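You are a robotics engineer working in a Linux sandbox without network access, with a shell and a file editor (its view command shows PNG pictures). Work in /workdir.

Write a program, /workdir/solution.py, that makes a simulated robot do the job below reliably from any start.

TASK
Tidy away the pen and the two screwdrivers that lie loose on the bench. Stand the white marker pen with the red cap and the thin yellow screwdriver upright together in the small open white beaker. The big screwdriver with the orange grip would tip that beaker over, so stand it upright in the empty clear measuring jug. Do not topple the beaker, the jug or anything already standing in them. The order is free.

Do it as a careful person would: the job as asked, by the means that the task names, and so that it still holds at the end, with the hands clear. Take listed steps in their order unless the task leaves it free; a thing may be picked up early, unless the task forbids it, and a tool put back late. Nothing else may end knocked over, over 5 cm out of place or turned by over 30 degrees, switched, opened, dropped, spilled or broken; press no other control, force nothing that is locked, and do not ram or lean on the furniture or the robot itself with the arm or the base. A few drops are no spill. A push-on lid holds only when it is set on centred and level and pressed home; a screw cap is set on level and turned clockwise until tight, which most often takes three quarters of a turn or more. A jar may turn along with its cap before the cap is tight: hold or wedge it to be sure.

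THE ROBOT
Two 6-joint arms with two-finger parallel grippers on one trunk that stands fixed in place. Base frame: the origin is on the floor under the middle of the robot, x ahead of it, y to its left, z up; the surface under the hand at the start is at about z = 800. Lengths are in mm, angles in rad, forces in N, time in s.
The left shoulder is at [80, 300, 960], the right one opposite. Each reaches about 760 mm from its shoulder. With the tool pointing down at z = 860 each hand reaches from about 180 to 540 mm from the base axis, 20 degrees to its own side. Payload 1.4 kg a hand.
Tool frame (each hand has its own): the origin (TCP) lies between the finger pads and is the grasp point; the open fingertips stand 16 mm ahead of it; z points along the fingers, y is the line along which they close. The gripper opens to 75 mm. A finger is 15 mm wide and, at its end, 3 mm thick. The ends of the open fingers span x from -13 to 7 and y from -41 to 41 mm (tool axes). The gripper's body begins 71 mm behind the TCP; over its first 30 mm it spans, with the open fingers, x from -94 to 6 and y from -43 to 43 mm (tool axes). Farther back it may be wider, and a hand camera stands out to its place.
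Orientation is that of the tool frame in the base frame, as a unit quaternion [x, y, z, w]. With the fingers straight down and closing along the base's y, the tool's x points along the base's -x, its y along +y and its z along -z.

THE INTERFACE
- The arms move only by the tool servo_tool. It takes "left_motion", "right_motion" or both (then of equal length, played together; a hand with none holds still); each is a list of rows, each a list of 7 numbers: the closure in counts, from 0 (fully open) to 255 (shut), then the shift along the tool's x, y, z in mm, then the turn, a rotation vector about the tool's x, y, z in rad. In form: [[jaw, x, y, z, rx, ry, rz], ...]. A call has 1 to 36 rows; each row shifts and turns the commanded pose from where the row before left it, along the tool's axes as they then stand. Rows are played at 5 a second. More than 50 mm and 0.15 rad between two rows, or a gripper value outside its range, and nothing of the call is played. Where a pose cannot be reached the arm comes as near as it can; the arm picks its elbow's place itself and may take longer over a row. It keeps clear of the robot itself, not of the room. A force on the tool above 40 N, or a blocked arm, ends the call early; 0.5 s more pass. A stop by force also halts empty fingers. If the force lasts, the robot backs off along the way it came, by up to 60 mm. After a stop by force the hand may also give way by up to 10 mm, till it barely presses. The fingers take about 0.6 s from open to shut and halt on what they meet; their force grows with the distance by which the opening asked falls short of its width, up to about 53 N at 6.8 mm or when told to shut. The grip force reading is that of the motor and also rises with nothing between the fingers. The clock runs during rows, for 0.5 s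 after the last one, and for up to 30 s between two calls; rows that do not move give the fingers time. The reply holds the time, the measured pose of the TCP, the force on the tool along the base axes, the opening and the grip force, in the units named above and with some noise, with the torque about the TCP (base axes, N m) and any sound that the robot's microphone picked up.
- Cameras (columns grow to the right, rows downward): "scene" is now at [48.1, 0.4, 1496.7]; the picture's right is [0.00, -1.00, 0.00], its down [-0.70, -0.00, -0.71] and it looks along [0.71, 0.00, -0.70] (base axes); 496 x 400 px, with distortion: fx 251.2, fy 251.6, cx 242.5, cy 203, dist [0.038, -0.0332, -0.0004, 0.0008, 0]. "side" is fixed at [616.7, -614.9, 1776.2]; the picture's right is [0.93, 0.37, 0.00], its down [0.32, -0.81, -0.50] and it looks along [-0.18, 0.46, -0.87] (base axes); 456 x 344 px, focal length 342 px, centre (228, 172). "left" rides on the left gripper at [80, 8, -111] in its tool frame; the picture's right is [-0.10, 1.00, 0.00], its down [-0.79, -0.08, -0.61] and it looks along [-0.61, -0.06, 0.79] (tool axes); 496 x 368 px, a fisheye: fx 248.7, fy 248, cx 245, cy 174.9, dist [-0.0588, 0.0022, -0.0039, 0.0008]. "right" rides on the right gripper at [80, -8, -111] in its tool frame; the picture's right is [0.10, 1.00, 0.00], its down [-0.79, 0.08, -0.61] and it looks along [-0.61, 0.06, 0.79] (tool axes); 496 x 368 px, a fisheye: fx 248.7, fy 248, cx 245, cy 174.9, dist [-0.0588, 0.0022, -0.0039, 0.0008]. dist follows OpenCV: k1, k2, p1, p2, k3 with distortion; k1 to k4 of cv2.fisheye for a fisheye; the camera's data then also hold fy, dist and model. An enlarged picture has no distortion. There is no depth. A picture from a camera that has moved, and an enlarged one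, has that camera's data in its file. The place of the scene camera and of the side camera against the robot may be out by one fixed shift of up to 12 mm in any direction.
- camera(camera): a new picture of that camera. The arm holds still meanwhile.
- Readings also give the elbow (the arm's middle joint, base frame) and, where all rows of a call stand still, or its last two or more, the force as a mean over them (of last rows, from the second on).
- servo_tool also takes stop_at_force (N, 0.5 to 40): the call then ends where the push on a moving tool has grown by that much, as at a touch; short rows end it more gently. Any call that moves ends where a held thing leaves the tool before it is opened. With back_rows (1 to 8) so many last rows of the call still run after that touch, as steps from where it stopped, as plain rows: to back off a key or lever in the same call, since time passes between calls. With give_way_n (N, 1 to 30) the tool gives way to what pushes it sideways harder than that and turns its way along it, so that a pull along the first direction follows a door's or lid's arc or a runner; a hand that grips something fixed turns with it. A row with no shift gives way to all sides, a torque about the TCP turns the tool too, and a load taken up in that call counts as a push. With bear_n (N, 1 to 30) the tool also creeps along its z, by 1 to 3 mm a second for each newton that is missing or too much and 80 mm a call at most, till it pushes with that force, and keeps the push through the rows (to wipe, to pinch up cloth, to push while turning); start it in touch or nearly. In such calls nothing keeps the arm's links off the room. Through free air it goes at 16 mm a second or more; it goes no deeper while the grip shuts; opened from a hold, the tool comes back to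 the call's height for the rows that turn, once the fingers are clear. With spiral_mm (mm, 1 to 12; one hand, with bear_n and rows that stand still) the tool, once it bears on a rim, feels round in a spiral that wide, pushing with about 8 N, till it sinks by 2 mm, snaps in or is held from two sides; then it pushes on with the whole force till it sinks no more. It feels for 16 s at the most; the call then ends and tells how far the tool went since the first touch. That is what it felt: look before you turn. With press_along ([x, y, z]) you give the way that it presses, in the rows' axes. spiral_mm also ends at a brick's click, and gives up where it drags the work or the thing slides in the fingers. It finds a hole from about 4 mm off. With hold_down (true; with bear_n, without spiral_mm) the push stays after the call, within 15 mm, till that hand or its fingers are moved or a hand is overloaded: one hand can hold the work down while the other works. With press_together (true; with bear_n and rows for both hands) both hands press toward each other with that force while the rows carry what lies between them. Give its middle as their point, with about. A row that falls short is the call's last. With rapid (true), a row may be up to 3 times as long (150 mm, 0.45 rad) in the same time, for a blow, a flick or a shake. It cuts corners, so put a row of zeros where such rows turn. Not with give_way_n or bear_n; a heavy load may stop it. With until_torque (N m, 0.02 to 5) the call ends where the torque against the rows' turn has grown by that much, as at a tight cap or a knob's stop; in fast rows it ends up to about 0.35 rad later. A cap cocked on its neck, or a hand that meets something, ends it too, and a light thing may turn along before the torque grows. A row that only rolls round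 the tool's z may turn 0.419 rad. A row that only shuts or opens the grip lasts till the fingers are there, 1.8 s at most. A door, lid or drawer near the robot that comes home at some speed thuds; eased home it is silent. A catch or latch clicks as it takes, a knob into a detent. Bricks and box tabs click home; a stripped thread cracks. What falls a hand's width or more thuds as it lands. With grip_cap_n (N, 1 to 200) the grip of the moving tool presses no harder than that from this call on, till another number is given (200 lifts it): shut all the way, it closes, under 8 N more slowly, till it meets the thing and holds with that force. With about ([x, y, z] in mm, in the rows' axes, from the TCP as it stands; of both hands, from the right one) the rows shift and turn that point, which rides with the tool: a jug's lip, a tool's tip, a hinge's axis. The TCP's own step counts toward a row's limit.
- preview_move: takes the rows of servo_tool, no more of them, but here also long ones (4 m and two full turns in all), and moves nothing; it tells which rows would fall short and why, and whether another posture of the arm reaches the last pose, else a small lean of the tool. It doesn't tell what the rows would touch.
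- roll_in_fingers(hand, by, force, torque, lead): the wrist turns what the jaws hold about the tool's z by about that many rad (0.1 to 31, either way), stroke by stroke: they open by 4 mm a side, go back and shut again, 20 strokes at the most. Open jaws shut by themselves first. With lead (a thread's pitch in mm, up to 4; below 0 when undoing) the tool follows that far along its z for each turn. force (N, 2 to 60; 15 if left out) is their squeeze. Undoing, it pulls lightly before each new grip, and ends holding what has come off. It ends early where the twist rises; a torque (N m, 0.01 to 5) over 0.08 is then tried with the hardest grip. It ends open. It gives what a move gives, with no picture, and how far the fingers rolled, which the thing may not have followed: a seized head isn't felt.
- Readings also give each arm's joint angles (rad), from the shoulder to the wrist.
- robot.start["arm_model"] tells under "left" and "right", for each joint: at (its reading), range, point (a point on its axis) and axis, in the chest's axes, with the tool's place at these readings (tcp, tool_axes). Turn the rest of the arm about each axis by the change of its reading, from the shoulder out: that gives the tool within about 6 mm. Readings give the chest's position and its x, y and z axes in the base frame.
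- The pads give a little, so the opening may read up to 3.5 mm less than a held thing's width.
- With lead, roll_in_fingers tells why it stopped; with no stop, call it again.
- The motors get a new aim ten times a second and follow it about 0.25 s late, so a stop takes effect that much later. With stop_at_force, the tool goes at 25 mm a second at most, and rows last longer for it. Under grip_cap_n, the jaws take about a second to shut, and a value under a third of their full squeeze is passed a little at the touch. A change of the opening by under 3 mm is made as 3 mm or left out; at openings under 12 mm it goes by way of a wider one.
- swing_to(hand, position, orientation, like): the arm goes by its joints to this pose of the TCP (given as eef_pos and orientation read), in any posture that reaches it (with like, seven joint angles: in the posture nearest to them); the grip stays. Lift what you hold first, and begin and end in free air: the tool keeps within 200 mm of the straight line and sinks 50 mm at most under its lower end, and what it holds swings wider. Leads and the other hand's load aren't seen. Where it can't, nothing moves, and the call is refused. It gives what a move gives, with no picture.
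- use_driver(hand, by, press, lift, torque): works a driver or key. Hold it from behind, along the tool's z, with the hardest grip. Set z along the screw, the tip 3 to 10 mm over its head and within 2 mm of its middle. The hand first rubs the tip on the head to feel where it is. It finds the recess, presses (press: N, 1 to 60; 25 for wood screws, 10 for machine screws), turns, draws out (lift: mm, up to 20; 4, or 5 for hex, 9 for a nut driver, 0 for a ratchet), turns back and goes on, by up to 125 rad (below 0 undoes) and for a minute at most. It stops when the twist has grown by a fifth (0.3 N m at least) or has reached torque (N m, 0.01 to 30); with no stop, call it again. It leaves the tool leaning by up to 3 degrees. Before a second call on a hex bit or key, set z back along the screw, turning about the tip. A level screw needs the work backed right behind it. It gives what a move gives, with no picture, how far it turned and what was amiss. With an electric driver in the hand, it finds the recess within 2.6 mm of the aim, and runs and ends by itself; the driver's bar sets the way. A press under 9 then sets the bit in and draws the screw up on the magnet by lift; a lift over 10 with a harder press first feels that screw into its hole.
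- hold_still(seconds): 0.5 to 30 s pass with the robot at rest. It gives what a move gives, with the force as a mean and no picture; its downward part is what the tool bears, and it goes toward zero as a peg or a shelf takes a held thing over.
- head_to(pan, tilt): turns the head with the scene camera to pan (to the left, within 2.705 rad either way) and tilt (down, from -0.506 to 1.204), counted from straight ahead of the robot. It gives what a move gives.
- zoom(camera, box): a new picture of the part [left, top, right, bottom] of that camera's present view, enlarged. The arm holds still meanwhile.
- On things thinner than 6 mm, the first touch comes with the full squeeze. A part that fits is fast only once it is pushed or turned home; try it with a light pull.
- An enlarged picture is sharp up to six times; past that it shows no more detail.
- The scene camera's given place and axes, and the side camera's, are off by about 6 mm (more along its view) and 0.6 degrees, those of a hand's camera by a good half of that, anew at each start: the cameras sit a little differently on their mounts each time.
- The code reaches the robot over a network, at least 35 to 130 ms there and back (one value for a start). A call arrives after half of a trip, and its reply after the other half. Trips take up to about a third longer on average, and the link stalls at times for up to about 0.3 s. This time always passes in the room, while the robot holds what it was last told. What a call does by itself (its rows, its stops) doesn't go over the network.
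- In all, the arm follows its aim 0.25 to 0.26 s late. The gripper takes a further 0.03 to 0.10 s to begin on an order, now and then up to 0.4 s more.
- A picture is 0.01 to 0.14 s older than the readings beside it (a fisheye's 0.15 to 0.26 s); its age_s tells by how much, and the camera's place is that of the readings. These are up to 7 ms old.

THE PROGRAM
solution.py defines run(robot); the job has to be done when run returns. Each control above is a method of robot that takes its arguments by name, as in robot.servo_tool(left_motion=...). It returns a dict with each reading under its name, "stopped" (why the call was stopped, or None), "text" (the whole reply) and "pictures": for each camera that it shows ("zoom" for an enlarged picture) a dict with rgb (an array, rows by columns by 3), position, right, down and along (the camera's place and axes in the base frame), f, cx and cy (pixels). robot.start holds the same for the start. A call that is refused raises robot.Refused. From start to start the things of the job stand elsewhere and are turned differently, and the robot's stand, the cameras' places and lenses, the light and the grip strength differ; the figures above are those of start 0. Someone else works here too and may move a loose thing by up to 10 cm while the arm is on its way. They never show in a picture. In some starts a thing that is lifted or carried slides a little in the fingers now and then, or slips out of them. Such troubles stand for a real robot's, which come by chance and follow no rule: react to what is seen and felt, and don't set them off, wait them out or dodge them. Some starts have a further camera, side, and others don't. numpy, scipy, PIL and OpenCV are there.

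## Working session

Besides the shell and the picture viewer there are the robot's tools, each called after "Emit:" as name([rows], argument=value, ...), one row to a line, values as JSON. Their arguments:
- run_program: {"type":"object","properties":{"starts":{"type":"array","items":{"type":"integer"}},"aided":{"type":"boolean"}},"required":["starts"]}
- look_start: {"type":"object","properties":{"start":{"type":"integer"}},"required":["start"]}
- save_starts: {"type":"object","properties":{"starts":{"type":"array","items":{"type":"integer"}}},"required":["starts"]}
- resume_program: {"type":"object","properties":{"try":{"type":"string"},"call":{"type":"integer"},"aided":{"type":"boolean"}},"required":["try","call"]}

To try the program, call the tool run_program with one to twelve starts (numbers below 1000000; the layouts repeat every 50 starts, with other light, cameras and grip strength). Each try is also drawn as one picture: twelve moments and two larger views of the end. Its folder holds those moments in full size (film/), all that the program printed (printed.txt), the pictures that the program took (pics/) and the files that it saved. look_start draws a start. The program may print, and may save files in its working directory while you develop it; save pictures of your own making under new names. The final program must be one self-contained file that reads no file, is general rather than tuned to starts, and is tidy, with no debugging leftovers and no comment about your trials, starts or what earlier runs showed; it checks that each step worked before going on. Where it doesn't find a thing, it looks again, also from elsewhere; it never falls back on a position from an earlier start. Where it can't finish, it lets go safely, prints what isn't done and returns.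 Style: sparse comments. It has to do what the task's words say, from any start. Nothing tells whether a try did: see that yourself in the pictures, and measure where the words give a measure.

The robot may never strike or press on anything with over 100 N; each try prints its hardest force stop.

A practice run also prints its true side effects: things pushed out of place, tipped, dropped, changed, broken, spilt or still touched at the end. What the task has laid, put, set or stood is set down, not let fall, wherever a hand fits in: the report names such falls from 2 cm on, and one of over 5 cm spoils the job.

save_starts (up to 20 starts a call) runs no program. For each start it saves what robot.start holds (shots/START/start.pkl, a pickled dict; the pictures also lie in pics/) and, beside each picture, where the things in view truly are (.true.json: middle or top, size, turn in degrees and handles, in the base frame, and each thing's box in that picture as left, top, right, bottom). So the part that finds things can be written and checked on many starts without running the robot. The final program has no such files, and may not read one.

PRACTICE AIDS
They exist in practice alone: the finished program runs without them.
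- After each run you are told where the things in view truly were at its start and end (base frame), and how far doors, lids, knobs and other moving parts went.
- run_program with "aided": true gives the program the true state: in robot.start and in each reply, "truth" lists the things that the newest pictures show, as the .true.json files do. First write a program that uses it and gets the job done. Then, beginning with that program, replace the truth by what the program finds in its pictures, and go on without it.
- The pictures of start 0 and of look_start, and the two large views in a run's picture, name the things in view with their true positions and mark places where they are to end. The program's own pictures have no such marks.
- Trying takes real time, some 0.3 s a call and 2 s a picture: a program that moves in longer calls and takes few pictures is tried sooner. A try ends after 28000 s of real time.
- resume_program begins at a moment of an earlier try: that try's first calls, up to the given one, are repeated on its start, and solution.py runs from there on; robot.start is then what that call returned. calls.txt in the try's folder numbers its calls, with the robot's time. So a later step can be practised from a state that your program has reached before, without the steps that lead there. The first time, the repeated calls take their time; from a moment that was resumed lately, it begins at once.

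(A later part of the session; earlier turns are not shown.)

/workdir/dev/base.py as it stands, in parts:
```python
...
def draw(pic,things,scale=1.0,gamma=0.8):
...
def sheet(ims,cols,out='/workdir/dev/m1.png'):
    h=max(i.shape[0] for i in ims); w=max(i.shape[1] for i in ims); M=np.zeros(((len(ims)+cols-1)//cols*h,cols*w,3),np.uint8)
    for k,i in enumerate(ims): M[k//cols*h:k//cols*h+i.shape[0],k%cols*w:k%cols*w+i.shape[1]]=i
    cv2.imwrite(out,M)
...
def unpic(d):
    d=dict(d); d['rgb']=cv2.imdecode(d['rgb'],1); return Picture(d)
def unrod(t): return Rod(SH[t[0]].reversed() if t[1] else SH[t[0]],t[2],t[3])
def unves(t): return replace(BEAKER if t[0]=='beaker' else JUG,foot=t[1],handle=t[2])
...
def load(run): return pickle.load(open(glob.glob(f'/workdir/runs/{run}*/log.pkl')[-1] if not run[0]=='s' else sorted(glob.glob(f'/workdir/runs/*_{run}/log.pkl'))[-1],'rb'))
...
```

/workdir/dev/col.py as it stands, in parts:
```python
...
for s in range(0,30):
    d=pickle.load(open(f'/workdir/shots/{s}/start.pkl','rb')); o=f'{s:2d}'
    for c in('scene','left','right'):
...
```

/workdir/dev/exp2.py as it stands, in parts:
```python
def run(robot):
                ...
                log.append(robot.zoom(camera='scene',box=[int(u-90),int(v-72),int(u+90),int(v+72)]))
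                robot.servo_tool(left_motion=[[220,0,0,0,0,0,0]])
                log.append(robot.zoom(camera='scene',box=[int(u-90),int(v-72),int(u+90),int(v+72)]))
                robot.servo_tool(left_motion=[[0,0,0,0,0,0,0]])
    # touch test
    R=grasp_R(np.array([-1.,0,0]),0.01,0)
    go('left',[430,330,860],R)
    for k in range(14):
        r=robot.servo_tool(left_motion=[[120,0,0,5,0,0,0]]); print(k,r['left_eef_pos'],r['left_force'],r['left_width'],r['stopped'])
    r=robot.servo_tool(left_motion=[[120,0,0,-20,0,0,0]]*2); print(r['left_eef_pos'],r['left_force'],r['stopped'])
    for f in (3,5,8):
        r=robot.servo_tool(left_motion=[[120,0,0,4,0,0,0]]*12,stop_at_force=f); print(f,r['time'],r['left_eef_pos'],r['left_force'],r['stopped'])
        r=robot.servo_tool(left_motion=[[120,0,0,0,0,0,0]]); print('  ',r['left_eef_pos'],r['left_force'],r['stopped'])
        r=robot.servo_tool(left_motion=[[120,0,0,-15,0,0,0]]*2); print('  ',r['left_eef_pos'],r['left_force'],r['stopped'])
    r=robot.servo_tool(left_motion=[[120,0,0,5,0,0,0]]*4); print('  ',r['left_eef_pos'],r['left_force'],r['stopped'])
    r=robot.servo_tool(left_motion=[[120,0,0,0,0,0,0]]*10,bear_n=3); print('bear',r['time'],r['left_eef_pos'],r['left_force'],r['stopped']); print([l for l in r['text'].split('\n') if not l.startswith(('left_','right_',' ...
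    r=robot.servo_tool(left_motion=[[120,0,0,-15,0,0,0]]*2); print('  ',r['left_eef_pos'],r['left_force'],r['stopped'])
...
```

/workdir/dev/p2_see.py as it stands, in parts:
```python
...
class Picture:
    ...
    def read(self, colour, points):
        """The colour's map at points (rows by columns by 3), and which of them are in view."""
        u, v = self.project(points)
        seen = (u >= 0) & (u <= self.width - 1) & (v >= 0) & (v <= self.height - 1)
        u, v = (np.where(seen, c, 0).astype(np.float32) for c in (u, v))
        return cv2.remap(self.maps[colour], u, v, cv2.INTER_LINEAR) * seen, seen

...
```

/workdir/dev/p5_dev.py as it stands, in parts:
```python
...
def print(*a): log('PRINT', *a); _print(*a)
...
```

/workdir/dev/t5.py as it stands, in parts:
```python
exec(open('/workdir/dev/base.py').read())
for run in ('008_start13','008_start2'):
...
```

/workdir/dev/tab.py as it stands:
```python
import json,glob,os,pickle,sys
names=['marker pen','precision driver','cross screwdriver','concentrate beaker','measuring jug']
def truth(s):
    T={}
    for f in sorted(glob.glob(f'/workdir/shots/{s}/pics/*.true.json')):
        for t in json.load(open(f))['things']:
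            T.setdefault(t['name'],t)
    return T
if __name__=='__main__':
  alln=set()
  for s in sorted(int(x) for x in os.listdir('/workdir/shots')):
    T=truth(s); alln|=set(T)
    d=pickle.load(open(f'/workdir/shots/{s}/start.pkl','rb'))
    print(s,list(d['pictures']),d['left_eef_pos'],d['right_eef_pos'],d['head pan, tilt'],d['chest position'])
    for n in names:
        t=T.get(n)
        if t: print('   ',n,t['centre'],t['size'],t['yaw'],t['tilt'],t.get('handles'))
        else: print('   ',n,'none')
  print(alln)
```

Emit:
run_program(starts=[13,2,5,21], aided=true)

```text
start 13: the program ran to its end; ended at 345 s after 320 calls; force stops 0; side effects: none; picture: runs/009_start13/film.png
truly, at the start (base frame, mm): marker pen middle [505.0, 208.0, 809.0], turned 90.0 degrees; concentrate beaker middle [565.0, 128.0, 834.0], turned 79.0 degrees; precision driver middle [431.0, 391.0, 805.0], turned 100.0 degrees; cross screwdriver middle [500.0, -250.0, 815.0], turned -50.0 degrees; measuring jug middle [529.0, -47.0, 872.0], turned 79.0 degrees; meter probe middle [672.0, -288.0, 805.0], turned -90.0 degrees; meter probe middle [702.0, -288.0, 805.0], turned -90.0 degrees; probe lead middle [672.0, -145.0, 815.0]; servo motor middle [695.0, 435.0, 813.0], turned -55.0 degrees; lithium cell middle [730.0, -380.0, 812.0], turned -90.0 degrees; lithium cell middle [730.0, -414.0, 812.0], turned -90.0 degrees; probe lead middle [743.0, -249.0, 809.0]; cell tray middle [730.0, -415.0, 805.0], turned -90.0 degrees; multimeter dial middle [727.0, -150.0, 839.0], turned to 0.0 degrees (shut 0.0, open 120.0); lithium cell middle [730.0, -448.0, 812.0], turned -90.0 degrees; multimeter middle [739.0, -150.0, 820.0], turned -90.0 degrees
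truly, at the end (base frame, mm): marker pen middle [572.0, 127.0, 871.0], turned -52.0 degrees; concentrate beaker middle [570.0, 127.0, 834.0], turned 79.0 degrees; precision driver middle [431.0, 391.0, 805.0], turned 100.0 degrees; cross screwdriver middle [518.0, -69.0, 890.0], turned 11.0 degrees; measuring jug middle [529.0, -47.0, 872.0], turned 79.0 degrees
truly, parts that move: multimeter dial turns from 0 (shut) to 120 (open) degrees: 0 at the start, 0 to 0 on the way, 0 at the end; left robot wheel turns from 0 (shut) to 360 (open) degrees: -0 at the start, -0 to -0 on the way, -0 at the end; vice screw turns from 0 (shut) to 1800 (open) degrees: 0 at the start, 0 to 0 on the way, 0 at the end; vice jaw slides from 0 (shut) to 30 (open) mm: 0 at the start, 0 to 0 on the way, 0 at the end; test motor disc turns from 0 (shut) to 360 (open) degrees: -0 at the start, -0 to -0 on the way, -0 at the end
Setback: no way to take hold of the thin screwdriver.
Setback: no way to take hold of the thin screwdriver.
Setback: no way to take hold of the thin screwdriver.
Setback: no way to take hold of the thin screwdriver.
Setback: no way to take hold of the thin screwdriver.
Not done: the thin screwdriver is not seen standing in the beaker.
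Not done: the big screwdriver is not seen standing in the jug.

start 2: the program ran to its end; ended at 285 s after 249 calls; force stops 0; side effects: none; picture: runs/009_start2/film.png
truly, at the start (base frame, mm): marker pen middle [463.0, 362.0, 809.0], turned -149.0 degrees; concentrate beaker middle [456.0, 68.0, 834.0], turned 145.0 degrees; precision driver middle [423.0, 170.0, 805.0], turned -47.0 degrees; cross screwdriver middle [423.0, -365.0, 815.0], turned 25.0 degrees; measuring jug middle [458.0, -124.0, 872.0], turned -13.0 degrees; meter probe middle [622.0, -338.0, 805.0], turned -90.0 degrees; probe lead middle [622.0, -195.0, 815.0]; meter probe middle [652.0, -338.0, 805.0], turned -90.0 degrees; servo motor middle [645.0, 385.0, 813.0], turned -55.0 degrees; multimeter dial middle [677.0, -200.0, 839.0], turned to 0.0 degrees (shut 0.0, open 120.0); probe lead middle [693.0, -299.0, 809.0]; multimeter middle [689.0, -200.0, 820.0], turned -90.0 degrees; vice screw middle [670.0, 451.0, 822.0], turned to 0.0 degrees (shut 0.0, open 1800.0); lithium cell middle [680.0, -430.0, 812.0], turned -90.0 degrees; lithium cell middle [680.0, -464.0, 812.0], turned -90.0 degrees; cell tray middle [680.0, -465.0, 805.0], turned -90.0 degrees
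truly, at the end (base frame, mm): marker pen middle [461.0, 65.0, 871.0], turned -80.0 degrees; concentrate beaker middle [460.0, 65.0, 834.0], turned 146.0 degrees; precision driver middle [423.0, 170.0, 805.0], turned -47.0 degrees; cross screwdriver middle [462.0, -98.0, 905.0], turned -114.0 degrees; measuring jug middle [458.0, -124.0, 872.0], turned -13.0 degrees; screen cloth middle [477.0, 853.0, 801.0], its own corners [[361.0, 962.0, 801.0], [367.0, 744.0, 802.0], [587.0, 749.0, 801.0], [581.0, 967.0, 801.0]], 100% lying open
truly, parts that move: multimeter dial turns from 0 (shut) to 120 (open) degrees: 0 at the start, 0 to 0 on the way, 0 at the end; vice screw turns from 0 (shut) to 1800 (open) degrees: 0 at the start, 0 to 0 on the way, 0 at the end; test motor disc turns from 0 (shut) to 360 (open) degrees: -0 at the start, -0 to -0 on the way, -0 at the end; vice jaw slides from 0 (shut) to 30 (open) mm: 0 at the start, 0 to 0 on the way, 0 at the end; left robot wheel turns from 0 (shut) to 360 (open) degrees: -0 at the start, -0 to -0 on the way, -0 at the end; robot power switch slides from 0 (shut) to 8 (open) mm: -0 at the start, -0 to -0 on the way, -0 at the end
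Setback: the fingers missed the marker pen.
Setback: no way to take hold of the thin screwdriver.
Setback: no way to take hold of the thin screwdriver.
Setback: no way to take hold of the thin screwdriver.
Setback: no way to take hold of the thin screwdriver.
Setback: no way to take hold of the thin screwdriver.
Not done: the thin screwdriver is not seen standing in the beaker.

start 5: the program ran to its end; ended at 8 s after 4 calls; force stops 0; side effects: none; picture: runs/009_start5/film.png
truly, at the start (base frame, mm): marker pen middle [378.0, 272.0, 809.0], turned -55.0 degrees; concentrate beaker middle [384.0, -74.0, 834.0], turned 120.0 degrees; precision driver middle [364.0, 101.0, 805.0], turned -8.0 degrees; cross screwdriver middle [402.0, -397.0, 815.0], turned -31.0 degrees; measuring jug middle [425.0, -198.0, 872.0], turned 178.0 degrees; probe lead middle [572.0, -245.0, 815.0]; meter probe middle [572.0, -388.0, 805.0], turned -90.0 degrees; multimeter dial middle [627.0, -250.0, 839.0], turned to 0.0 degrees (shut 0.0, open 120.0); meter probe middle [602.0, -388.0, 805.0], turned -90.0 degrees; multimeter middle [639.0, -250.0, 820.0], turned -90.0 degrees; probe lead middle [643.0, -349.0, 809.0]; servo motor middle [595.0, 335.0, 813.0], turned -55.0 degrees; lithium cell middle [630.0, -480.0, 812.0], turned -90.0 degrees; test motor disc middle [730.0, -385.0, 846.0], turned to -0.0 degrees (shut 0.0, open 360.0); vice screw middle [620.0, 401.0, 822.0], turned to 0.0 degrees (shut 0.0, open 1800.0); six volt test motor middle [730.0, -385.0, 820.0], turned -90.0 degrees
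truly, at the end (base frame, mm): marker pen middle [378.0, 272.0, 809.0], turned -55.0 degrees; concentrate beaker middle [384.0, -74.0, 834.0], turned 120.0 degrees; precision driver middle [364.0, 101.0, 805.0], turned -8.0 degrees; cross screwdriver middle [402.0, -397.0, 815.0], turned -31.0 degrees; measuring jug middle [425.0, -198.0, 872.0], turned 178.0 degrees; probe lead middle [572.0, -245.0, 815.0]; meter probe middle [572.0, -388.0, 805.0], turned -90.0 degrees; multimeter dial middle [627.0, -250.0, 839.0], turned to 0.0 degrees (shut 0.0, open 120.0); meter probe middle [602.0, -388.0, 805.0], turned -90.0 degrees; multimeter middle [639.0, -250.0, 820.0], turned -90.0 degrees; probe lead middle [643.0, -349.0, 809.0]; lithium cell middle [630.0, -480.0, 812.0], turned -90.0 degrees; test motor disc middle [730.0, -385.0, 846.0], turned to -0.0 degrees (shut 0.0, open 360.0); six volt test motor middle [730.0, -385.0, 820.0], turned -90.0 degrees; lithium cell middle [630.0, -514.0, 812.0], turned -90.0 degrees; cell tray middle [630.0, -515.0, 805.0], turned -90.0 degrees
truly, parts that move: multimeter dial turns from 0 (shut) to 120 (open) degrees: 0 at the start, 0 to 0 on the way, 0 at the end; test motor disc turns from 0 (shut) to 360 (open) degrees: -0 at the start, -0 to -0 on the way, -0 at the end; vice screw turns from 0 (shut) to 1800 (open) degrees: 0 at the start, 0 to 0 on the way, 0 at the end
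CRASH

start 21: the program ran to its end; ended at 390 s after 312 calls; force stops 0; side effects: none; picture: runs/009_start21/film.png
truly, at the start (base frame, mm): marker pen middle [402.0, 169.0, 809.0], turned -172.0 degrees; concentrate beaker middle [494.0, 57.0, 834.0], turned -126.0 degrees; precision driver middle [414.0, 274.0, 805.0], turned -39.0 degrees; cross screwdriver middle [498.0, -435.0, 815.0], turned -29.0 degrees; measuring jug middle [495.0, -126.0, 872.0], turned -4.0 degrees; meter probe middle [622.0, -338.0, 805.0], turned -90.0 degrees; probe lead middle [622.0, -195.0, 815.0]; meter probe middle [652.0, -338.0, 805.0], turned -90.0 degrees; servo motor middle [645.0, 385.0, 813.0], turned -55.0 degrees; multimeter dial middle [677.0, -200.0, 839.0], turned to 0.0 degrees (shut 0.0, open 120.0); probe lead middle [693.0, -299.0, 809.0]; vice screw middle [670.0, 451.0, 822.0], turned to 0.0 degrees (shut 0.0, open 1800.0); multimeter middle [689.0, -200.0, 820.0], turned -90.0 degrees; lithium cell middle [680.0, -430.0, 812.0], turned -90.0 degrees; lithium cell middle [680.0, -464.0, 812.0], turned -90.0 degrees; relay middle [715.0, 385.0, 809.0], turned -80.0 degrees
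truly, at the end (base frame, mm): marker pen middle [505.0, 55.0, 871.0], turned -80.0 degrees; concentrate beaker middle [500.0, 55.0, 834.0], turned -126.0 degrees; precision driver middle [414.0, 274.0, 805.0], turned -39.0 degrees; cross screwdriver middle [458.0, -473.0, 815.0], turned -69.0 degrees; measuring jug middle [495.0, -126.0, 872.0], turned -4.0 degrees; screen cloth middle [477.0, 853.0, 801.0], its own corners [[361.0, 962.0, 801.0], [367.0, 744.0, 802.0], [587.0, 749.0, 801.0], [581.0, 967.0, 801.0]], 100% lying open
truly, parts that move: multimeter dial turns from 0 (shut) to 120 (open) degrees: 0 at the start, 0 to 0 on the way, 0 at the end; vice screw turns from 0 (shut) to 1800 (open) degrees: 0 at the start, 0 to 0 on the way, 0 at the end; test motor disc turns from 0 (shut) to 360 (open) degrees: -0 at the start, -0 to -0 on the way, -0 at the end; left robot wheel turns from 0 (shut) to 360 (open) degrees: -0 at the start, -0 to -0 on the way, -0 at the end
Setback: no way to take hold of the thin screwdriver.
Setback: no way to take hold of the thin screwdriver.
Setback: the fingers missed the big screwdriver.
Setback: the fingers missed the big screwdriver.
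Setback: no way to take hold of the thin screwdriver.
Setback: no way to take hold of the thin screwdriver.
Setback: the fingers missed the big screwdriver.
Setback: the fingers missed the big screwdriver.
Setback: no way to take hold of the thin screwdriver.
Setback: the fingers missed the big screwdriver.
Not done: the thin screwdriver is not seen standing in the beaker.
Not done: the big screwdriver is not seen standing in the jug.
```

```bash
cd /workdir/runs; cat 009_start5/out.txt | tail -12 | cut -c1-200; for s in 13 2 21; do echo == $s; grep -E "SETBACK|STOP|choose_grasp|aim_at|descend|see_over|fit_standing|pick " 009_start$s/out.txt | grep -v "no way" | awk '!(/fit_standing marker/ && n++>0)' | head -24| cut -c1-190; done
```

```text
    self.straight(self.aim[0] + by, step=step)
    ~~~~~~~~~~~~~^^^^^^^^^^^^^^^^^^^^^^^^^^^^^
  File "solution.py", line 322, in straight
    self.glide(lambda t: (P0 + t * (P - P0), turn(t * spin) @ R0), step)
    ~~~~~~~~~~^^^^^^^^^^^^^^^^^^^^^^^^^^^^^^^^^^^^^^^^^^^^^^^^^^^^^^^^^^
  File "solution.py", line 317, in glide
    self.follow([pose_at((1 - np.cos(np.pi * k / n)) / 2) for k in range(1, n + 1)])
    ~~~~~~~~~~~^^^^^^^^^^^^^^^^^^^^^^^^^^^^^^^^^^^^^^^^^^^^^^^^^^^^^^^^^^^^^^^^^^^^^
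  File "solution.py", line 309, in follow
    raise Setback(f"the {self.hand} arm was held up: {reply['stopped'] or 'out of reach'}")
<run_path>.Setback: the right arm was held up: out of reach

== 13
[  13.8 #15] choose_grasp marker pen left turned=False slant 19 cost 0.00 later 0.04 lay None (0.5s)
[  34.5 #33] descend height 1.6 off [0.5 0.1 1.6] lag [ -2.5  -2.7 -13. ] (0.0s)
[  35.2 #35]     pick marker pen q 0.95 d [ 1.2 -3.1  0. ] dtip [ 1.3 -3.1  0. ] ang 0.1 c [504.4 209.3 810.6] err [-0.6  1.3  1.6] #11
[  39.6 #39] pick pinch 113.0 at [0.  2.6 8.9] axis [-0.95, -0.01, -0.31] w 19.0 (0.2s)
[  52.0 #44]     see_over_vessel marker pen q 0.89 d [-0.3  5.2  0. ] dtip [-0.1  7.6  0.2] ang 1.2 c [553.4 167.6 954.3] err [ 2.4  6.6 -2.7] #15
[  57.5 #52]     see_over_vessel marker pen q 0.75 d [-0.3 -1.6  0. ] dtip [ 0.  -1.3  0. ] ang 0.2 c [571.3 125.3 952.8] err [ 2.3  1.3 -2.2] #18
[  57.5 #52] aim_at_vessel pinch 116.3 droop 4.0 cost 0.00 spot [0. 0. 3.] axis [0.06, -0.1, 0.99] way [0.0, 0.0, 1.0] z [0.46, -0.79, -0.4] shift [-15.6   7.5   0. ] (0.5s)
[  67.3 #63] descend height -1.5 off [ 3.8 -0.8 -1.5] lag [ -4.1  -0.2 -13.9] (0.0s)
[  78.7 #73]     fit_standing marker pen q 0.98 d [ 3.9 -0.2  0. ] dtip [ 3.9 -0.2  0. ] ang 6.9 c [576.  129.3 870.5] err [ 4.   2.3 -0.5] #22
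[  78.7 #89] choose_grasp big screwdriver right turned=False slant 12 cost 0.22 later 0.10 lay None (0.3s)
[ 120.4 #99] choose_grasp big screwdriver right turned=False slant 26 cost 0.48 later 0.13 lay None (0.3s)
[ 131.2 #111] descend height 1.1 off [ 0.4 -0.2  1.1] lag [ -3.4  -1.3 -12.9] (0.0s)
[ 132.0 #113]     pick big screwdriver q 0.69 d [0.3 1.  0. ] dtip [-0.6  0.4  0. ] ang 0.5 c [ 517.3 -329.1  817.6] err [-6.7 -2.1  2.6] #47
[ 136.2 #117] pick pinch 174.1 at [0.  1.1 3.1] axis [-0.88, 0.09, -0.46] w 33.0 (0.3s)
[ 150.1 #124]     see_over_vessel big screwdriver q 0.53 d [13.2 -8.1  0. ] dtip [ 1.8 -8.2  1.9] ang 3.8 c [ 507.8  -86.  1068.1] err [ 6.8 -5.  -1.9] #51
[ 154.7 #131]     see_over_vessel big screwdriver q 0.57 d [0.9 0.5 0. ] dtip [ 1.9  2.6 -0.1] ang 0.8 c [ 541.2  -67.6 1064.6] err [-4.8  3.4 -1.4] #54
[ 154.7 #131] aim_at_vessel pinch 178.5 droop 4.0 cost 0.03 spot [0. 0. 3.] axis [0.14, 0.0, 0.99] way [0.0, 0.0, 1.0] z [0.76, 0.38, -0.53] shift [-27.9   6.8   0. ] (0.8s)
[ 169.0 #146] descend height 0.8 off [1.8 0.5 0.8] lag [-0.9  0.9 -3.4] (0.0s)
[ 181.4 #159]     fit_standing big screwdriver q 0.21 d [22.1 -9.2  0. ] dtip [22.1 -9.2  0. ] ang 11.3 c [539.1 -87.  903.4] err [ 21.1 -18.   13.4] #61
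[ 184.2 #164]     fit_standing big screwdriver q 0.11 d [16.3 -7.7  0. ] dtip [16.3 -7.7  0. ] ang 10.5 c [533.8 -84.3 903.6] err [ 15.8 -15.3  13.6] #62
[ 186.6 #169]     fit_standing big screwdriver q 0.27 d [19.2 -8.7  0. ] dtip [19.2 -8.7  0. ] ang 11.7 c [537.3 -87.8 903.1] err [ 19.3 -18.8  13.1] #63
[ 188.7 #174]     fit_standing big screwdriver q 0.25 d [  8.8 -24.5   0. ] dtip [  8.8 -24.5   0. ] ang 1.2 c [537.5 -85.1 903.8] err [ 19.5 -16.1  13.8] #64
[ 192.4 #178]     fit_standing big screwdriver q 0.00 d [0. 0. 0.] dtip [0. 0. 0.] ang 0.0 c [526.7 -60.3 904.1] err [ 8.7  8.7 14.1] #65
[ 196.3 #182]     fit_standing big screwdriver q 0.24 d [ 5.6 -9.5  0. ] dtip [ 5.6 -9.5  0. ] ang 22.0 c [493.6 -65.9 901.9] err [-24.4   3.1  11.9] #66
== 2
[  13.6 #15] choose_grasp marker pen left turned=True slant 5 cost 0.56 later 0.49 lay None (0.2s)
[  22.1 #19] choose_grasp marker pen left turned=False slant 5 cost 0.13 later 0.49 lay None (0.2s)
[  32.7 #32] descend height 0.9 off [0.6 0.  0.9] lag [ -2.7  -2.1 -12.4] (0.0s)
[  33.5 #34]     pick marker pen q 0.52 d [-1.7  1.6  0. ] dtip [-1.2  0.9  0. ] ang 0.7 c [447.5 329.2 810. ] err [37.5 19.2  1. ] #11
[  37.1 #36] pick SETBACK the fingers missed the marker pen
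[  43.4 #45] choose_grasp marker pen left turned=True slant 12 cost 0.13 later 0.14 lay None (0.4s)
[  62.2 #62] descend height 0.5 off [0.3 0.6 0.5] lag [ -2.5  -2.2 -15.1] (0.0s)
[  62.9 #64]     pick marker pen q 0.96 d [-0.9  0.8  0. ] dtip [-0.7  0.6  0. ] ang 0.1 c [414.3 307.5 809.4] err [ 4.3 -2.5  0.4] #23
[  67.3 #68] pick pinch 107.7 at [ 0.  -2.3  9.8] axis [-0.97, 0.01, -0.25] w 15.6 (0.2s)
[  77.7 #73]     see_over_vessel marker pen q 0.92 d [11.  -3.3 -0. ] dtip [7.  4.4 1.5] ang 4.6 c [473.7  94.5 953.9] err [ 3.7 -5.5  3.9] #27
[  82.2 #79]     see_over_vessel marker pen q 0.92 d [ 0.6 -0.7  0. ] dtip [ 1.8 -1.2 -0. ] ang 0.7 c [463.7  55.1 953.4] err [-8.3 -2.9  4.4] #30
[  82.2 #79] aim_at_vessel pinch 111.8 droop 4.0 cost 0.00 spot [0. 0. 3.] axis [0.0, -0.11, 0.99] way [0.0, 0.0, 1.0] z [0.11, -0.95, -0.28] shift [-2.7  0.9  0. ] (0.6s)
[  89.6 #87] descend height 6.0 off [ 1.6 -1.6  6. ] lag [ -2.1   2.2 -13. ] (0.0s)
[ 102.0 #97]     fit_standing marker pen q 0.94 d [ 0.3 -0.6  0. ] dtip [ 0.3 -0.6  0. ] ang 6.7 c [455.9  63.4 870.5] err [-5.1 -1.6 -0.5] #34
[ 102.0 #113] choose_grasp big screwdriver right turned=False slant 26 cost 1.18 later 0.45 lay None (0.3s)
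[ 131.9 #117] choose_grasp big screwdriver right turned=True slant 0 cost 0.00 later 0.36 lay [ 451.1 -401.4  816. ] (1.0s)
[ 155.0 #135] descend height 0.1 off [ 0.5 -0.3  0.1] lag [ -2.9   1.4 -13.4] (0.0s)
[ 155.8 #137]     pick big screwdriver q 0.63 d [-1.8  0.7  0. ] dtip [-1.6  0.2  0. ] ang 0.3 c [ 419.7 -373.8  816.6] err [-3.3 -8.8  1.6] #59
[ 160.4 #141] pick pinch 56.2 at [ 0.  -1.5  0.4] axis [-0.99, 0.11, 0.03] w 31.9 (0.2s)
[ 170.5 #151] descend height 1.5 off [ 0.9 -0.5  1.5] lag [ -2.8   0.7 -10.5] (0.0s)
[ 181.3 #162] choose_grasp big screwdriver right turned=False slant 12 cost 0.00 later 0.35 lay None (0.7s)
[ 200.5 #180] descend height 1.0 off [-0.  -0.2  1. ] lag [ -2.2   1.  -11.3] (0.0s)
[ 201.2 #182]     pick big screwdriver q 0.70 d [-0.4  0.6  0. ] dtip [-0.1  0.5  0. ] ang 0.1 c [ 465.8 -370.4  817.5] err [ -0.2 -21.4   2.5] #72
[ 206.1 #186] pick pinch 176.4 at [ 0.  -0.8  1.3] axis [-0.96, 0.05, -0.26] w 31.5 (0.2s)
== 21
[  14.0 #15] choose_grasp marker pen left turned=True slant 5 cost 0.00 later 0.49 lay None (0.4s)
[  39.0 #37] descend height -0.8 off [ 0.2 -0.7 -0.8] lag [ -2.4   1.1 -13.8] (0.0s)
[  39.8 #39]     pick marker pen q 0.96 d [ 0.4 -0.4  0. ] dtip [ 0.4 -0.4  0. ] ang 0.0 c [402.9 166.3 808.2] err [ 0.9 -2.7 -0.8] #11
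[  44.6 #43] pick pinch 107.7 at [0.  1.7 8. ] axis [-0.99, 0.01, -0.14] w 15.6 (0.2s)
[  54.3 #48]     see_over_vessel marker pen q 0.94 d [ 4.8 -3.5  0. ] dtip [-1.   5.9  2.1] ang 6.0 c [493.6  80.7 953.4] err [ 3.6 -3.3  0.4] #15
[  63.1 #59]     see_over_vessel marker pen q 0.94 d [0.1 2.  0. ] dtip [ 1.9  1.5 -0.2] ang 1.0 c [501.8  49.4 953.4] err [-2.2 -1.6  2.4] #18
[  63.1 #59] aim_at_vessel pinch 111.6 droop 4.0 cost 0.53 spot [0. 0. 3.] axis [0.06, -0.1, 0.99] way [0.0, 0.0, 1.0] z [0.3, -0.94, -0.17] shift [ -9.6 -14.2   0. ] (0.8s)
[  73.6 #70] descend height 2.5 off [ 2.6 -1.2  2.5] lag [ -4.6   0.8 -11.7] (0.0s)
[  85.9 #80]     fit_standing marker pen q 0.97 d [ 1.7 -0.   0. ] dtip [ 1.7 -0.   0. ] ang 5.5 c [503.4  53.2 870.5] err [-1.6 -1.8 -0.5] #22
[  85.9 #96] choose_grasp big screwdriver right turned=True slant 0 cost 0.00 later 0.05 lay [ 445.2 -419.9  816. ] (1.7s)
[ 130.2 #113] descend height 0.8 off [ 0.6 -0.3  0.8] lag [ -2.7   1.  -11.8] (0.0s)
[ 131.0 #115]     pick big screwdriver q 0.61 d [ 0.5 -1.9  0. ] dtip [ 0.  -2.6  0. ] ang 0.4 c [ 495.3 -436.3  817.3] err [-2.7 -1.3  2.3] #46
[ 135.6 #119] pick pinch 55.4 at [ 0.  -1.4  0. ] axis [-0.99, -0.03, 0.1] w 32.0 (0.2s)
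[ 148.9 #131] descend height 0.2 off [ 0.1 -0.   0.2] lag [ -0.8   0.8 -12.5] (0.0s)
[ 157.0 #142] choose_grasp big screwdriver right turned=False slant 12 cost 0.00 later 0.35 lay None (0.7s)
[ 183.6 #162] descend height -4.2 off [ 0.2 -0.7 -4.2] lag [ -3.4   0.3 -14.1] (0.0s)
[ 184.4 #164]     pick big screwdriver q 0.63 d [-0.5 -3.   0. ] dtip [-0.8 -3.   0. ] ang 0.1 c [ 431.8 -462.5  812.3] err [-9.2  7.5 -2.7] #59
[ 188.2 #166] pick SETBACK the fingers missed the big screwdriver
[ 198.9 #176] choose_grasp big screwdriver right turned=False slant 12 cost 0.00 later 0.35 lay None (0.7s)
[ 221.5 #191] descend height -4.7 off [-1.  -0.9 -4.7] lag [ -0.5   2.2 -12.5] (0.0s)
[ 222.3 #193]     pick big screwdriver q 0.65 d [ 0.4 -0.9  0. ] dtip [ 0.9 -0.8  0. ] ang 0.2 c [ 431.3 -463.   811.8] err [-8.7  9.  -3.2] #69
[ 225.9 #195] pick SETBACK the fingers missed the big screwdriver
[ 237.1 #219] choose_grasp big screwdriver right turned=False slant 19 cost 0.05 later 0.44 lay None (0.7s)
[ 283.8 #234] descend height -6.0 off [-0.5 -1.  -6. ] lag [ -0.7   2.5 -13.2] (0.0s)
```

View /workdir/runs/009_start13/film.png

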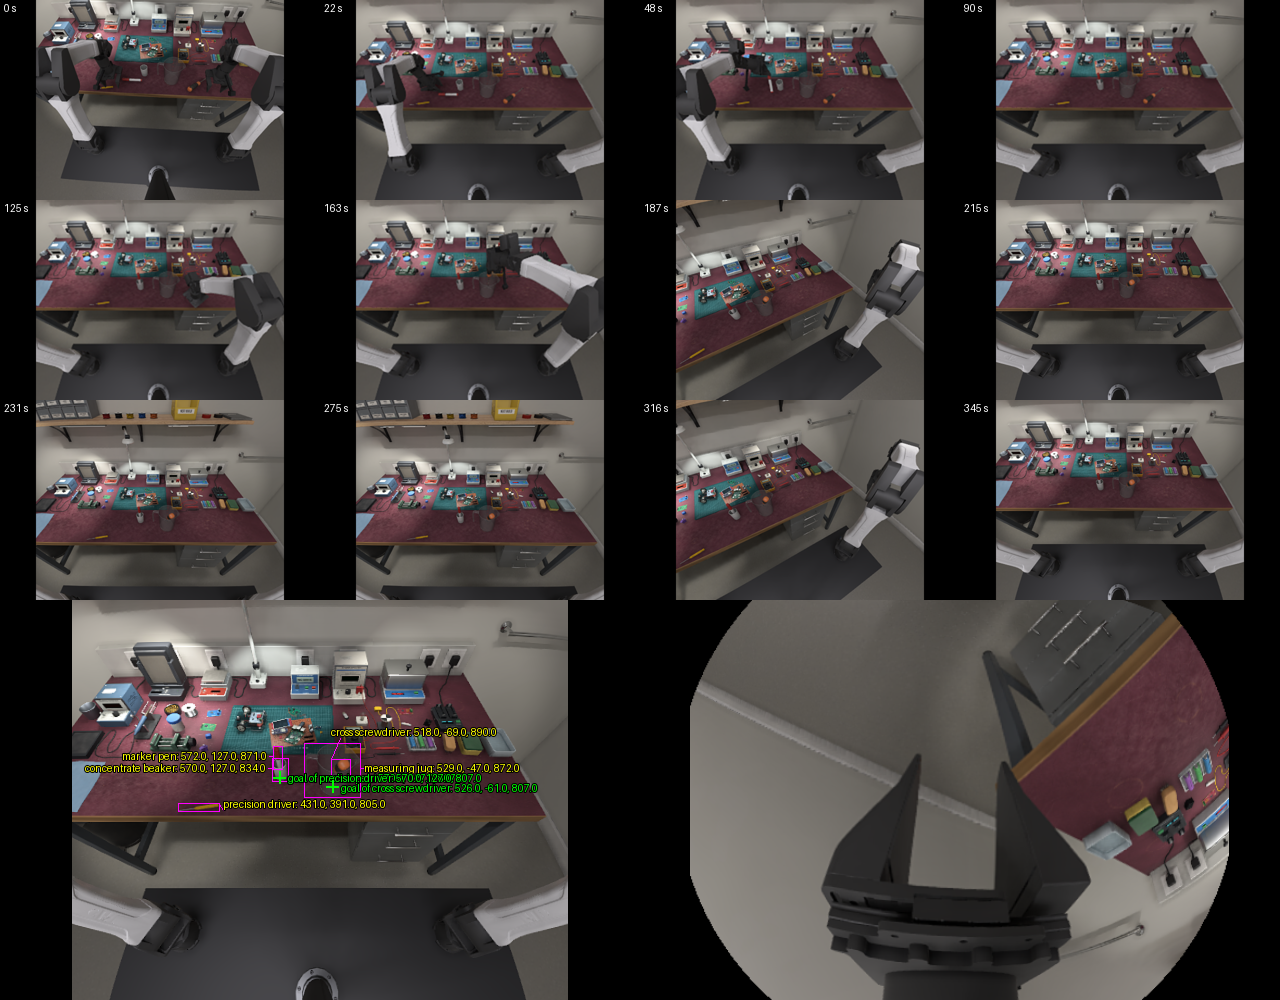

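```bash
cd /workdir/dev; head -8 ../runs/009_start5/calls.txt | cut -c1-300; python - <<'EOF'
exec(open('/workdir/dev/base.py').read())
d=pickle.load(open('/workdir/shots/5/start.pkl','rb')); print({k:d[k] for k in d if 'right_' in k or 'chest' in k})
for s in range(30):
    d=pickle.load(open(f'/workdir/shots/{s}/start.pkl','rb')); print(s,d['left_eef_pos'],d['right_eef_pos'],end=' | ')
ims=[]
for run,idx in (('009_start2',[7,8,9,10,11,34]),('009_start13',[22,61,64]),('009_start21',[57,58,59])):
    L=load(run)
    for i in idx:
        e=L[i]; im=draw(unpic(e['pic']),[unrod(e['fit']) if 'fit' in e else unves(e['vessel'])],0.8)
        cv2.putText(im,f"{run} {i} {e['tag']} {e['q']:.2f}",(4,14),0,0.45,(0,255,255),1); ims.append(im)
sheet(ims,4)
EOF
sed -n 8,17p ../runs/009_start2/out.txt | cut -c1-170; sed -n 164,168p ../runs/009_start21/calls.txt | cut -c1-250
```

```text
1 1.8 s servo_tool
2 2.8 s servo_tool
3 6.5 s servo_tool
4 7.9 s servo_tool
{'right_eef_pos': [497.3, -302.3, 877.5], 'right_orientation': [0.0, 1.0, -0.002, 0.003], 'right_force': [0.1, -0.6, -0.3], 'right_wrist_torque': [-0.01, -0.01, -0.01], 'right_width': 74.9, 'right_grip_force': 0.0, 'right_joint angles': [-0.003, 0.906, 0.0, 0.925, 1.306, 1.574, -0.005], 'right_elbow': [288.0, -301.0, 1123.0], 'chest position': [0.0, 0.1, 960.0], 'chest axes': [[1.0, 0.0, 0.0], [0.0, 1.0, 0.0], [0.0, 0.0, 1.0]]}
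0 [397.5, 302.8, 885.6] [397.3, -302.8, 884.7] | 1 [393.8, 302.2, 888.6] [307.2, -298.0, 884.6] | 2 [398.2, 298.6, 886.1] [399.0, -297.3, 884.4] | 3 [282.5, 580.6, 888.3] [398.0, -297.9, 884.3] | 4 [327.9, 535.9, 888.6] [397.3, -299.6, 885.5] | 5 [399.2, 297.3, 884.3] [497.3, -302.3, 877.5] | 6 [398.3, 302.1, 885.5] [397.4, -297.4, 884.4] | 7 [345.7, 514.9, 886.9] [397.6, -300.8, 884.5] | 8 [397.5, 300.7, 885.0] [399.4, -296.9, 884.4] | 9 [308.6, 554.2, 890.5] [397.1, -298.3, 884.6] | 10 [399.2, 301.3, 886.2] [397.1, -299.5, 885.6] | 11 [394.0, 300.2, 889.2] [308.7, -300.6, 885.1] | 12 [398.0, 301.6, 884.8] [397.5, -303.1, 884.4] | 13 [396.7, 300.5, 885.2] [396.8, -302.8, 884.6] | 14 [396.5, 301.5, 885.4] [397.7, -300.6, 884.5] | 15 [399.2, 301.1, 895.2] [398.5, -299.9, 884.6] | 16 [399.7, 300.2, 885.7] [398.3, -300.8, 884.9] | 17 [394.6, 301.2, 887.2] [397.0, -300.9, 884.3] | 18 [398.7, 300.8, 885.1] [499.6, -302.3, 882.4] | 19 [396.5, 299.5, 885.8] [397.6, -299.3, 884.1] | 20 [267.6, 590.1, 886.3] [399.5, -299.8, 886.1] | 21 [398.0, 303.0, 885.3] [395.9, -299.2, 884.4] | 22 [398.8, 301.2, 885.3] [396.7, -297.9, 883.9] | 23 [397.4, 298.0, 885.7] [398.4, -300.6, 884.7] | 24 [397.4, 300.8, 885.4] [399.3, -301.1, 885.7] | 25 [294.9, 568.1, 887.4] [394.1, -296.9, 884.6] | 26 [396.8, 299.5, 885.9] [394.2, -299.9, 885.2] | 27 [394.0, 301.0, 890.8] [398.3, -300.0, 885.6] | 28 [399.4, 298.3, 884.7] [397.4, -301.3, 884.2] | 29 [274.3, 586.5, 887.1] [397.7, -299.0, 884.5] | [  13.6 #15]     find_lying big screwdriver q 0.35 d [-1.   5.1  0. ] dtip [-5.2 14.2  0. ] ang 4.7 c [ 253.  -451.1  816.5] err [-170.   -86.1    1.5] #7
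[  13.6 #15] survey left ['marker pen', 'thin screwdriver', 'big screwdriver'] shift [0. 0. 0.] (2.0s)
[  13.6 #15] choose_grasp marker pen left turned=True slant 5 cost 0.56 later 0.49 lay None (0.2s)
[  22.1 #19]     come_over marker pen q 0.33 d [-21.5 -42.7   0. ] dtip [-20.  -45.1   0. ] ang 1.9 c [437.8 320.7 809. ] err [27.8 10.7  0. ] #9
[  22.1 #19] choose_grasp marker pen left turned=False slant 5 cost 0.13 later 0.49 lay None (0.2s)
[  24.9 #23]     come_over marker pen q 0.54 d [-1.7 -0.9  0. ] dtip [-1.8 -0.8  0. ] ang 0.1 c [449.1 327.7 809. ] err [39.1 17.7  0. ] #10
[  25.9 #24] come_over  (0.7s)
[  32.7 #32] descend height 0.9 off [0.6 0.  0.9] lag [ -2.7  -2.1 -12.4] (0.0s)
[  33.5 #34]     pick marker pen q 0.52 d [-1.7  1.6  0. ] dtip [-1.2  0.9  0. ] ang 0.7 c [447.5 329.2 810. ] err [37.5 19.2  1. ] #11
[  37.1 #36] pick SETBACK the fingers missed the marker pen
164 184.5 s camera
165 186.4 s servo_tool
166 188.2 s servo_tool
167 190.4 s servo_tool
168 194.7 s servo_toolTraceback (most recent call last):
  File "<stdin>", line 9, in <module>
KeyError: 'pic'
```

View /workdir/dev/m1.png

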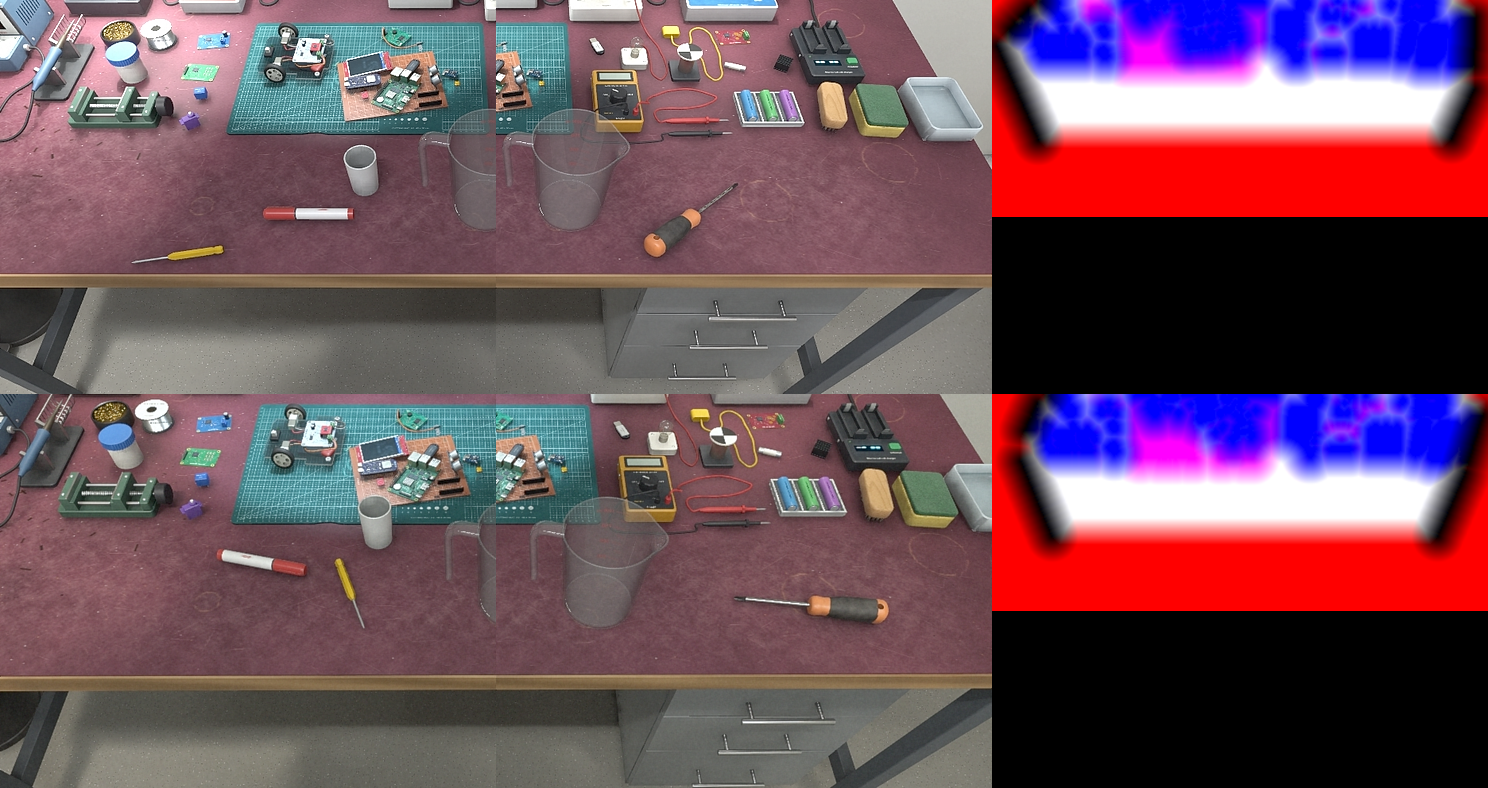

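```bash
cd /workdir/dev; cat > sh.py <<'EOF'
exec(open('/workdir/dev/base.py').read())
# usage: sh.py cols scale run:i,j,k ...
ims=[]
for a in sys.argv[3:]:
    run,idx=a.split(':'); L=load(run)
    for i in map(int,idx.split(',')):
        e=L[i]; sc=float(sys.argv[2])
        if e['tag']=='map': ims+=[draw(unpic(p),[unrod(t) if len(t)==4 else unves(t) for t in e['things']],sc) for p in e['pics']]; continue
        im=draw(unpic(e['pic']),[unrod(e['fit']) if 'fit' in e else unves(e['vessel'])],sc)
        cv2.putText(im,f"{run} {i} {e['tag']} {e['q']:.2f}",(4,14),0,0.45,(0,255,255),1); ims.append(im)
sheet(ims,int(sys.argv[1]))
EOF
python sh.py 4 0.8 009_start2:8,9,10,11,34 009_start13:22,61,64 009_start21:57,58,59; head -8 ../runs/009_start2/out.txt | cut -c1-170
```

```text
[  13.6 #11]     find_vessel beaker q 1.00 d [-0.7 -0.3  0. ] at [453.8  66.3 800. ] err [-2.2 -1.7] #0
[  13.6 #12]     find_vessel jug q 0.95 d [-0.8  0.4  0. ] at [ 440.8 -127.4  800. ] err [-3.6 -6.5] #1
[  13.6 #13]     find_lying marker pen q 0.87 d [-0.1 -0.5  0. ] dtip [-0.2 -0.4  0. ] ang 0.1 c [459.  363.8 809. ] err [-4.   1.8  0. ] #2
[  13.6 #13]     find_lying marker pen q 0.53 d [1.5 1.3 0. ] dtip [0.9 2.3 0. ] ang 0.9 c [384.  320.3 809. ] err [-79.  -41.7   0. ] #3
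[  13.6 #14]     find_lying thin screwdriver q 1.00 d [ 0.5 -1.7  0. ] dtip [ 0.1 -2.   0. ] ang 0.4 c [417.9 169.  805.4] err [-5.1 -1.   0.4] #4
[  13.6 #14]     find_lying thin screwdriver q 0.75 d [-0.7  0.8  0. ] dtip [0.1 1.5 0. ] ang 0.8 c [382.7 208.2 805.4] err [-40.3  38.2   0.4] #5
[  13.6 #15]     find_lying big screwdriver q 0.77 d [0.2 0.5 0. ] dtip [0.2 0.5 0. ] ang 0.0 c [ 413.3 -376.   816.5] err [ -9.7 -11.    1.5] #6
[  13.6 #15]     find_lying big screwdriver q 0.35 d [-1.   5.1  0. ] dtip [-5.2 14.2  0. ] ang 4.7 c [ 253.  -451.1  816.5] err [-170.   -86.1    1.5] #7
```

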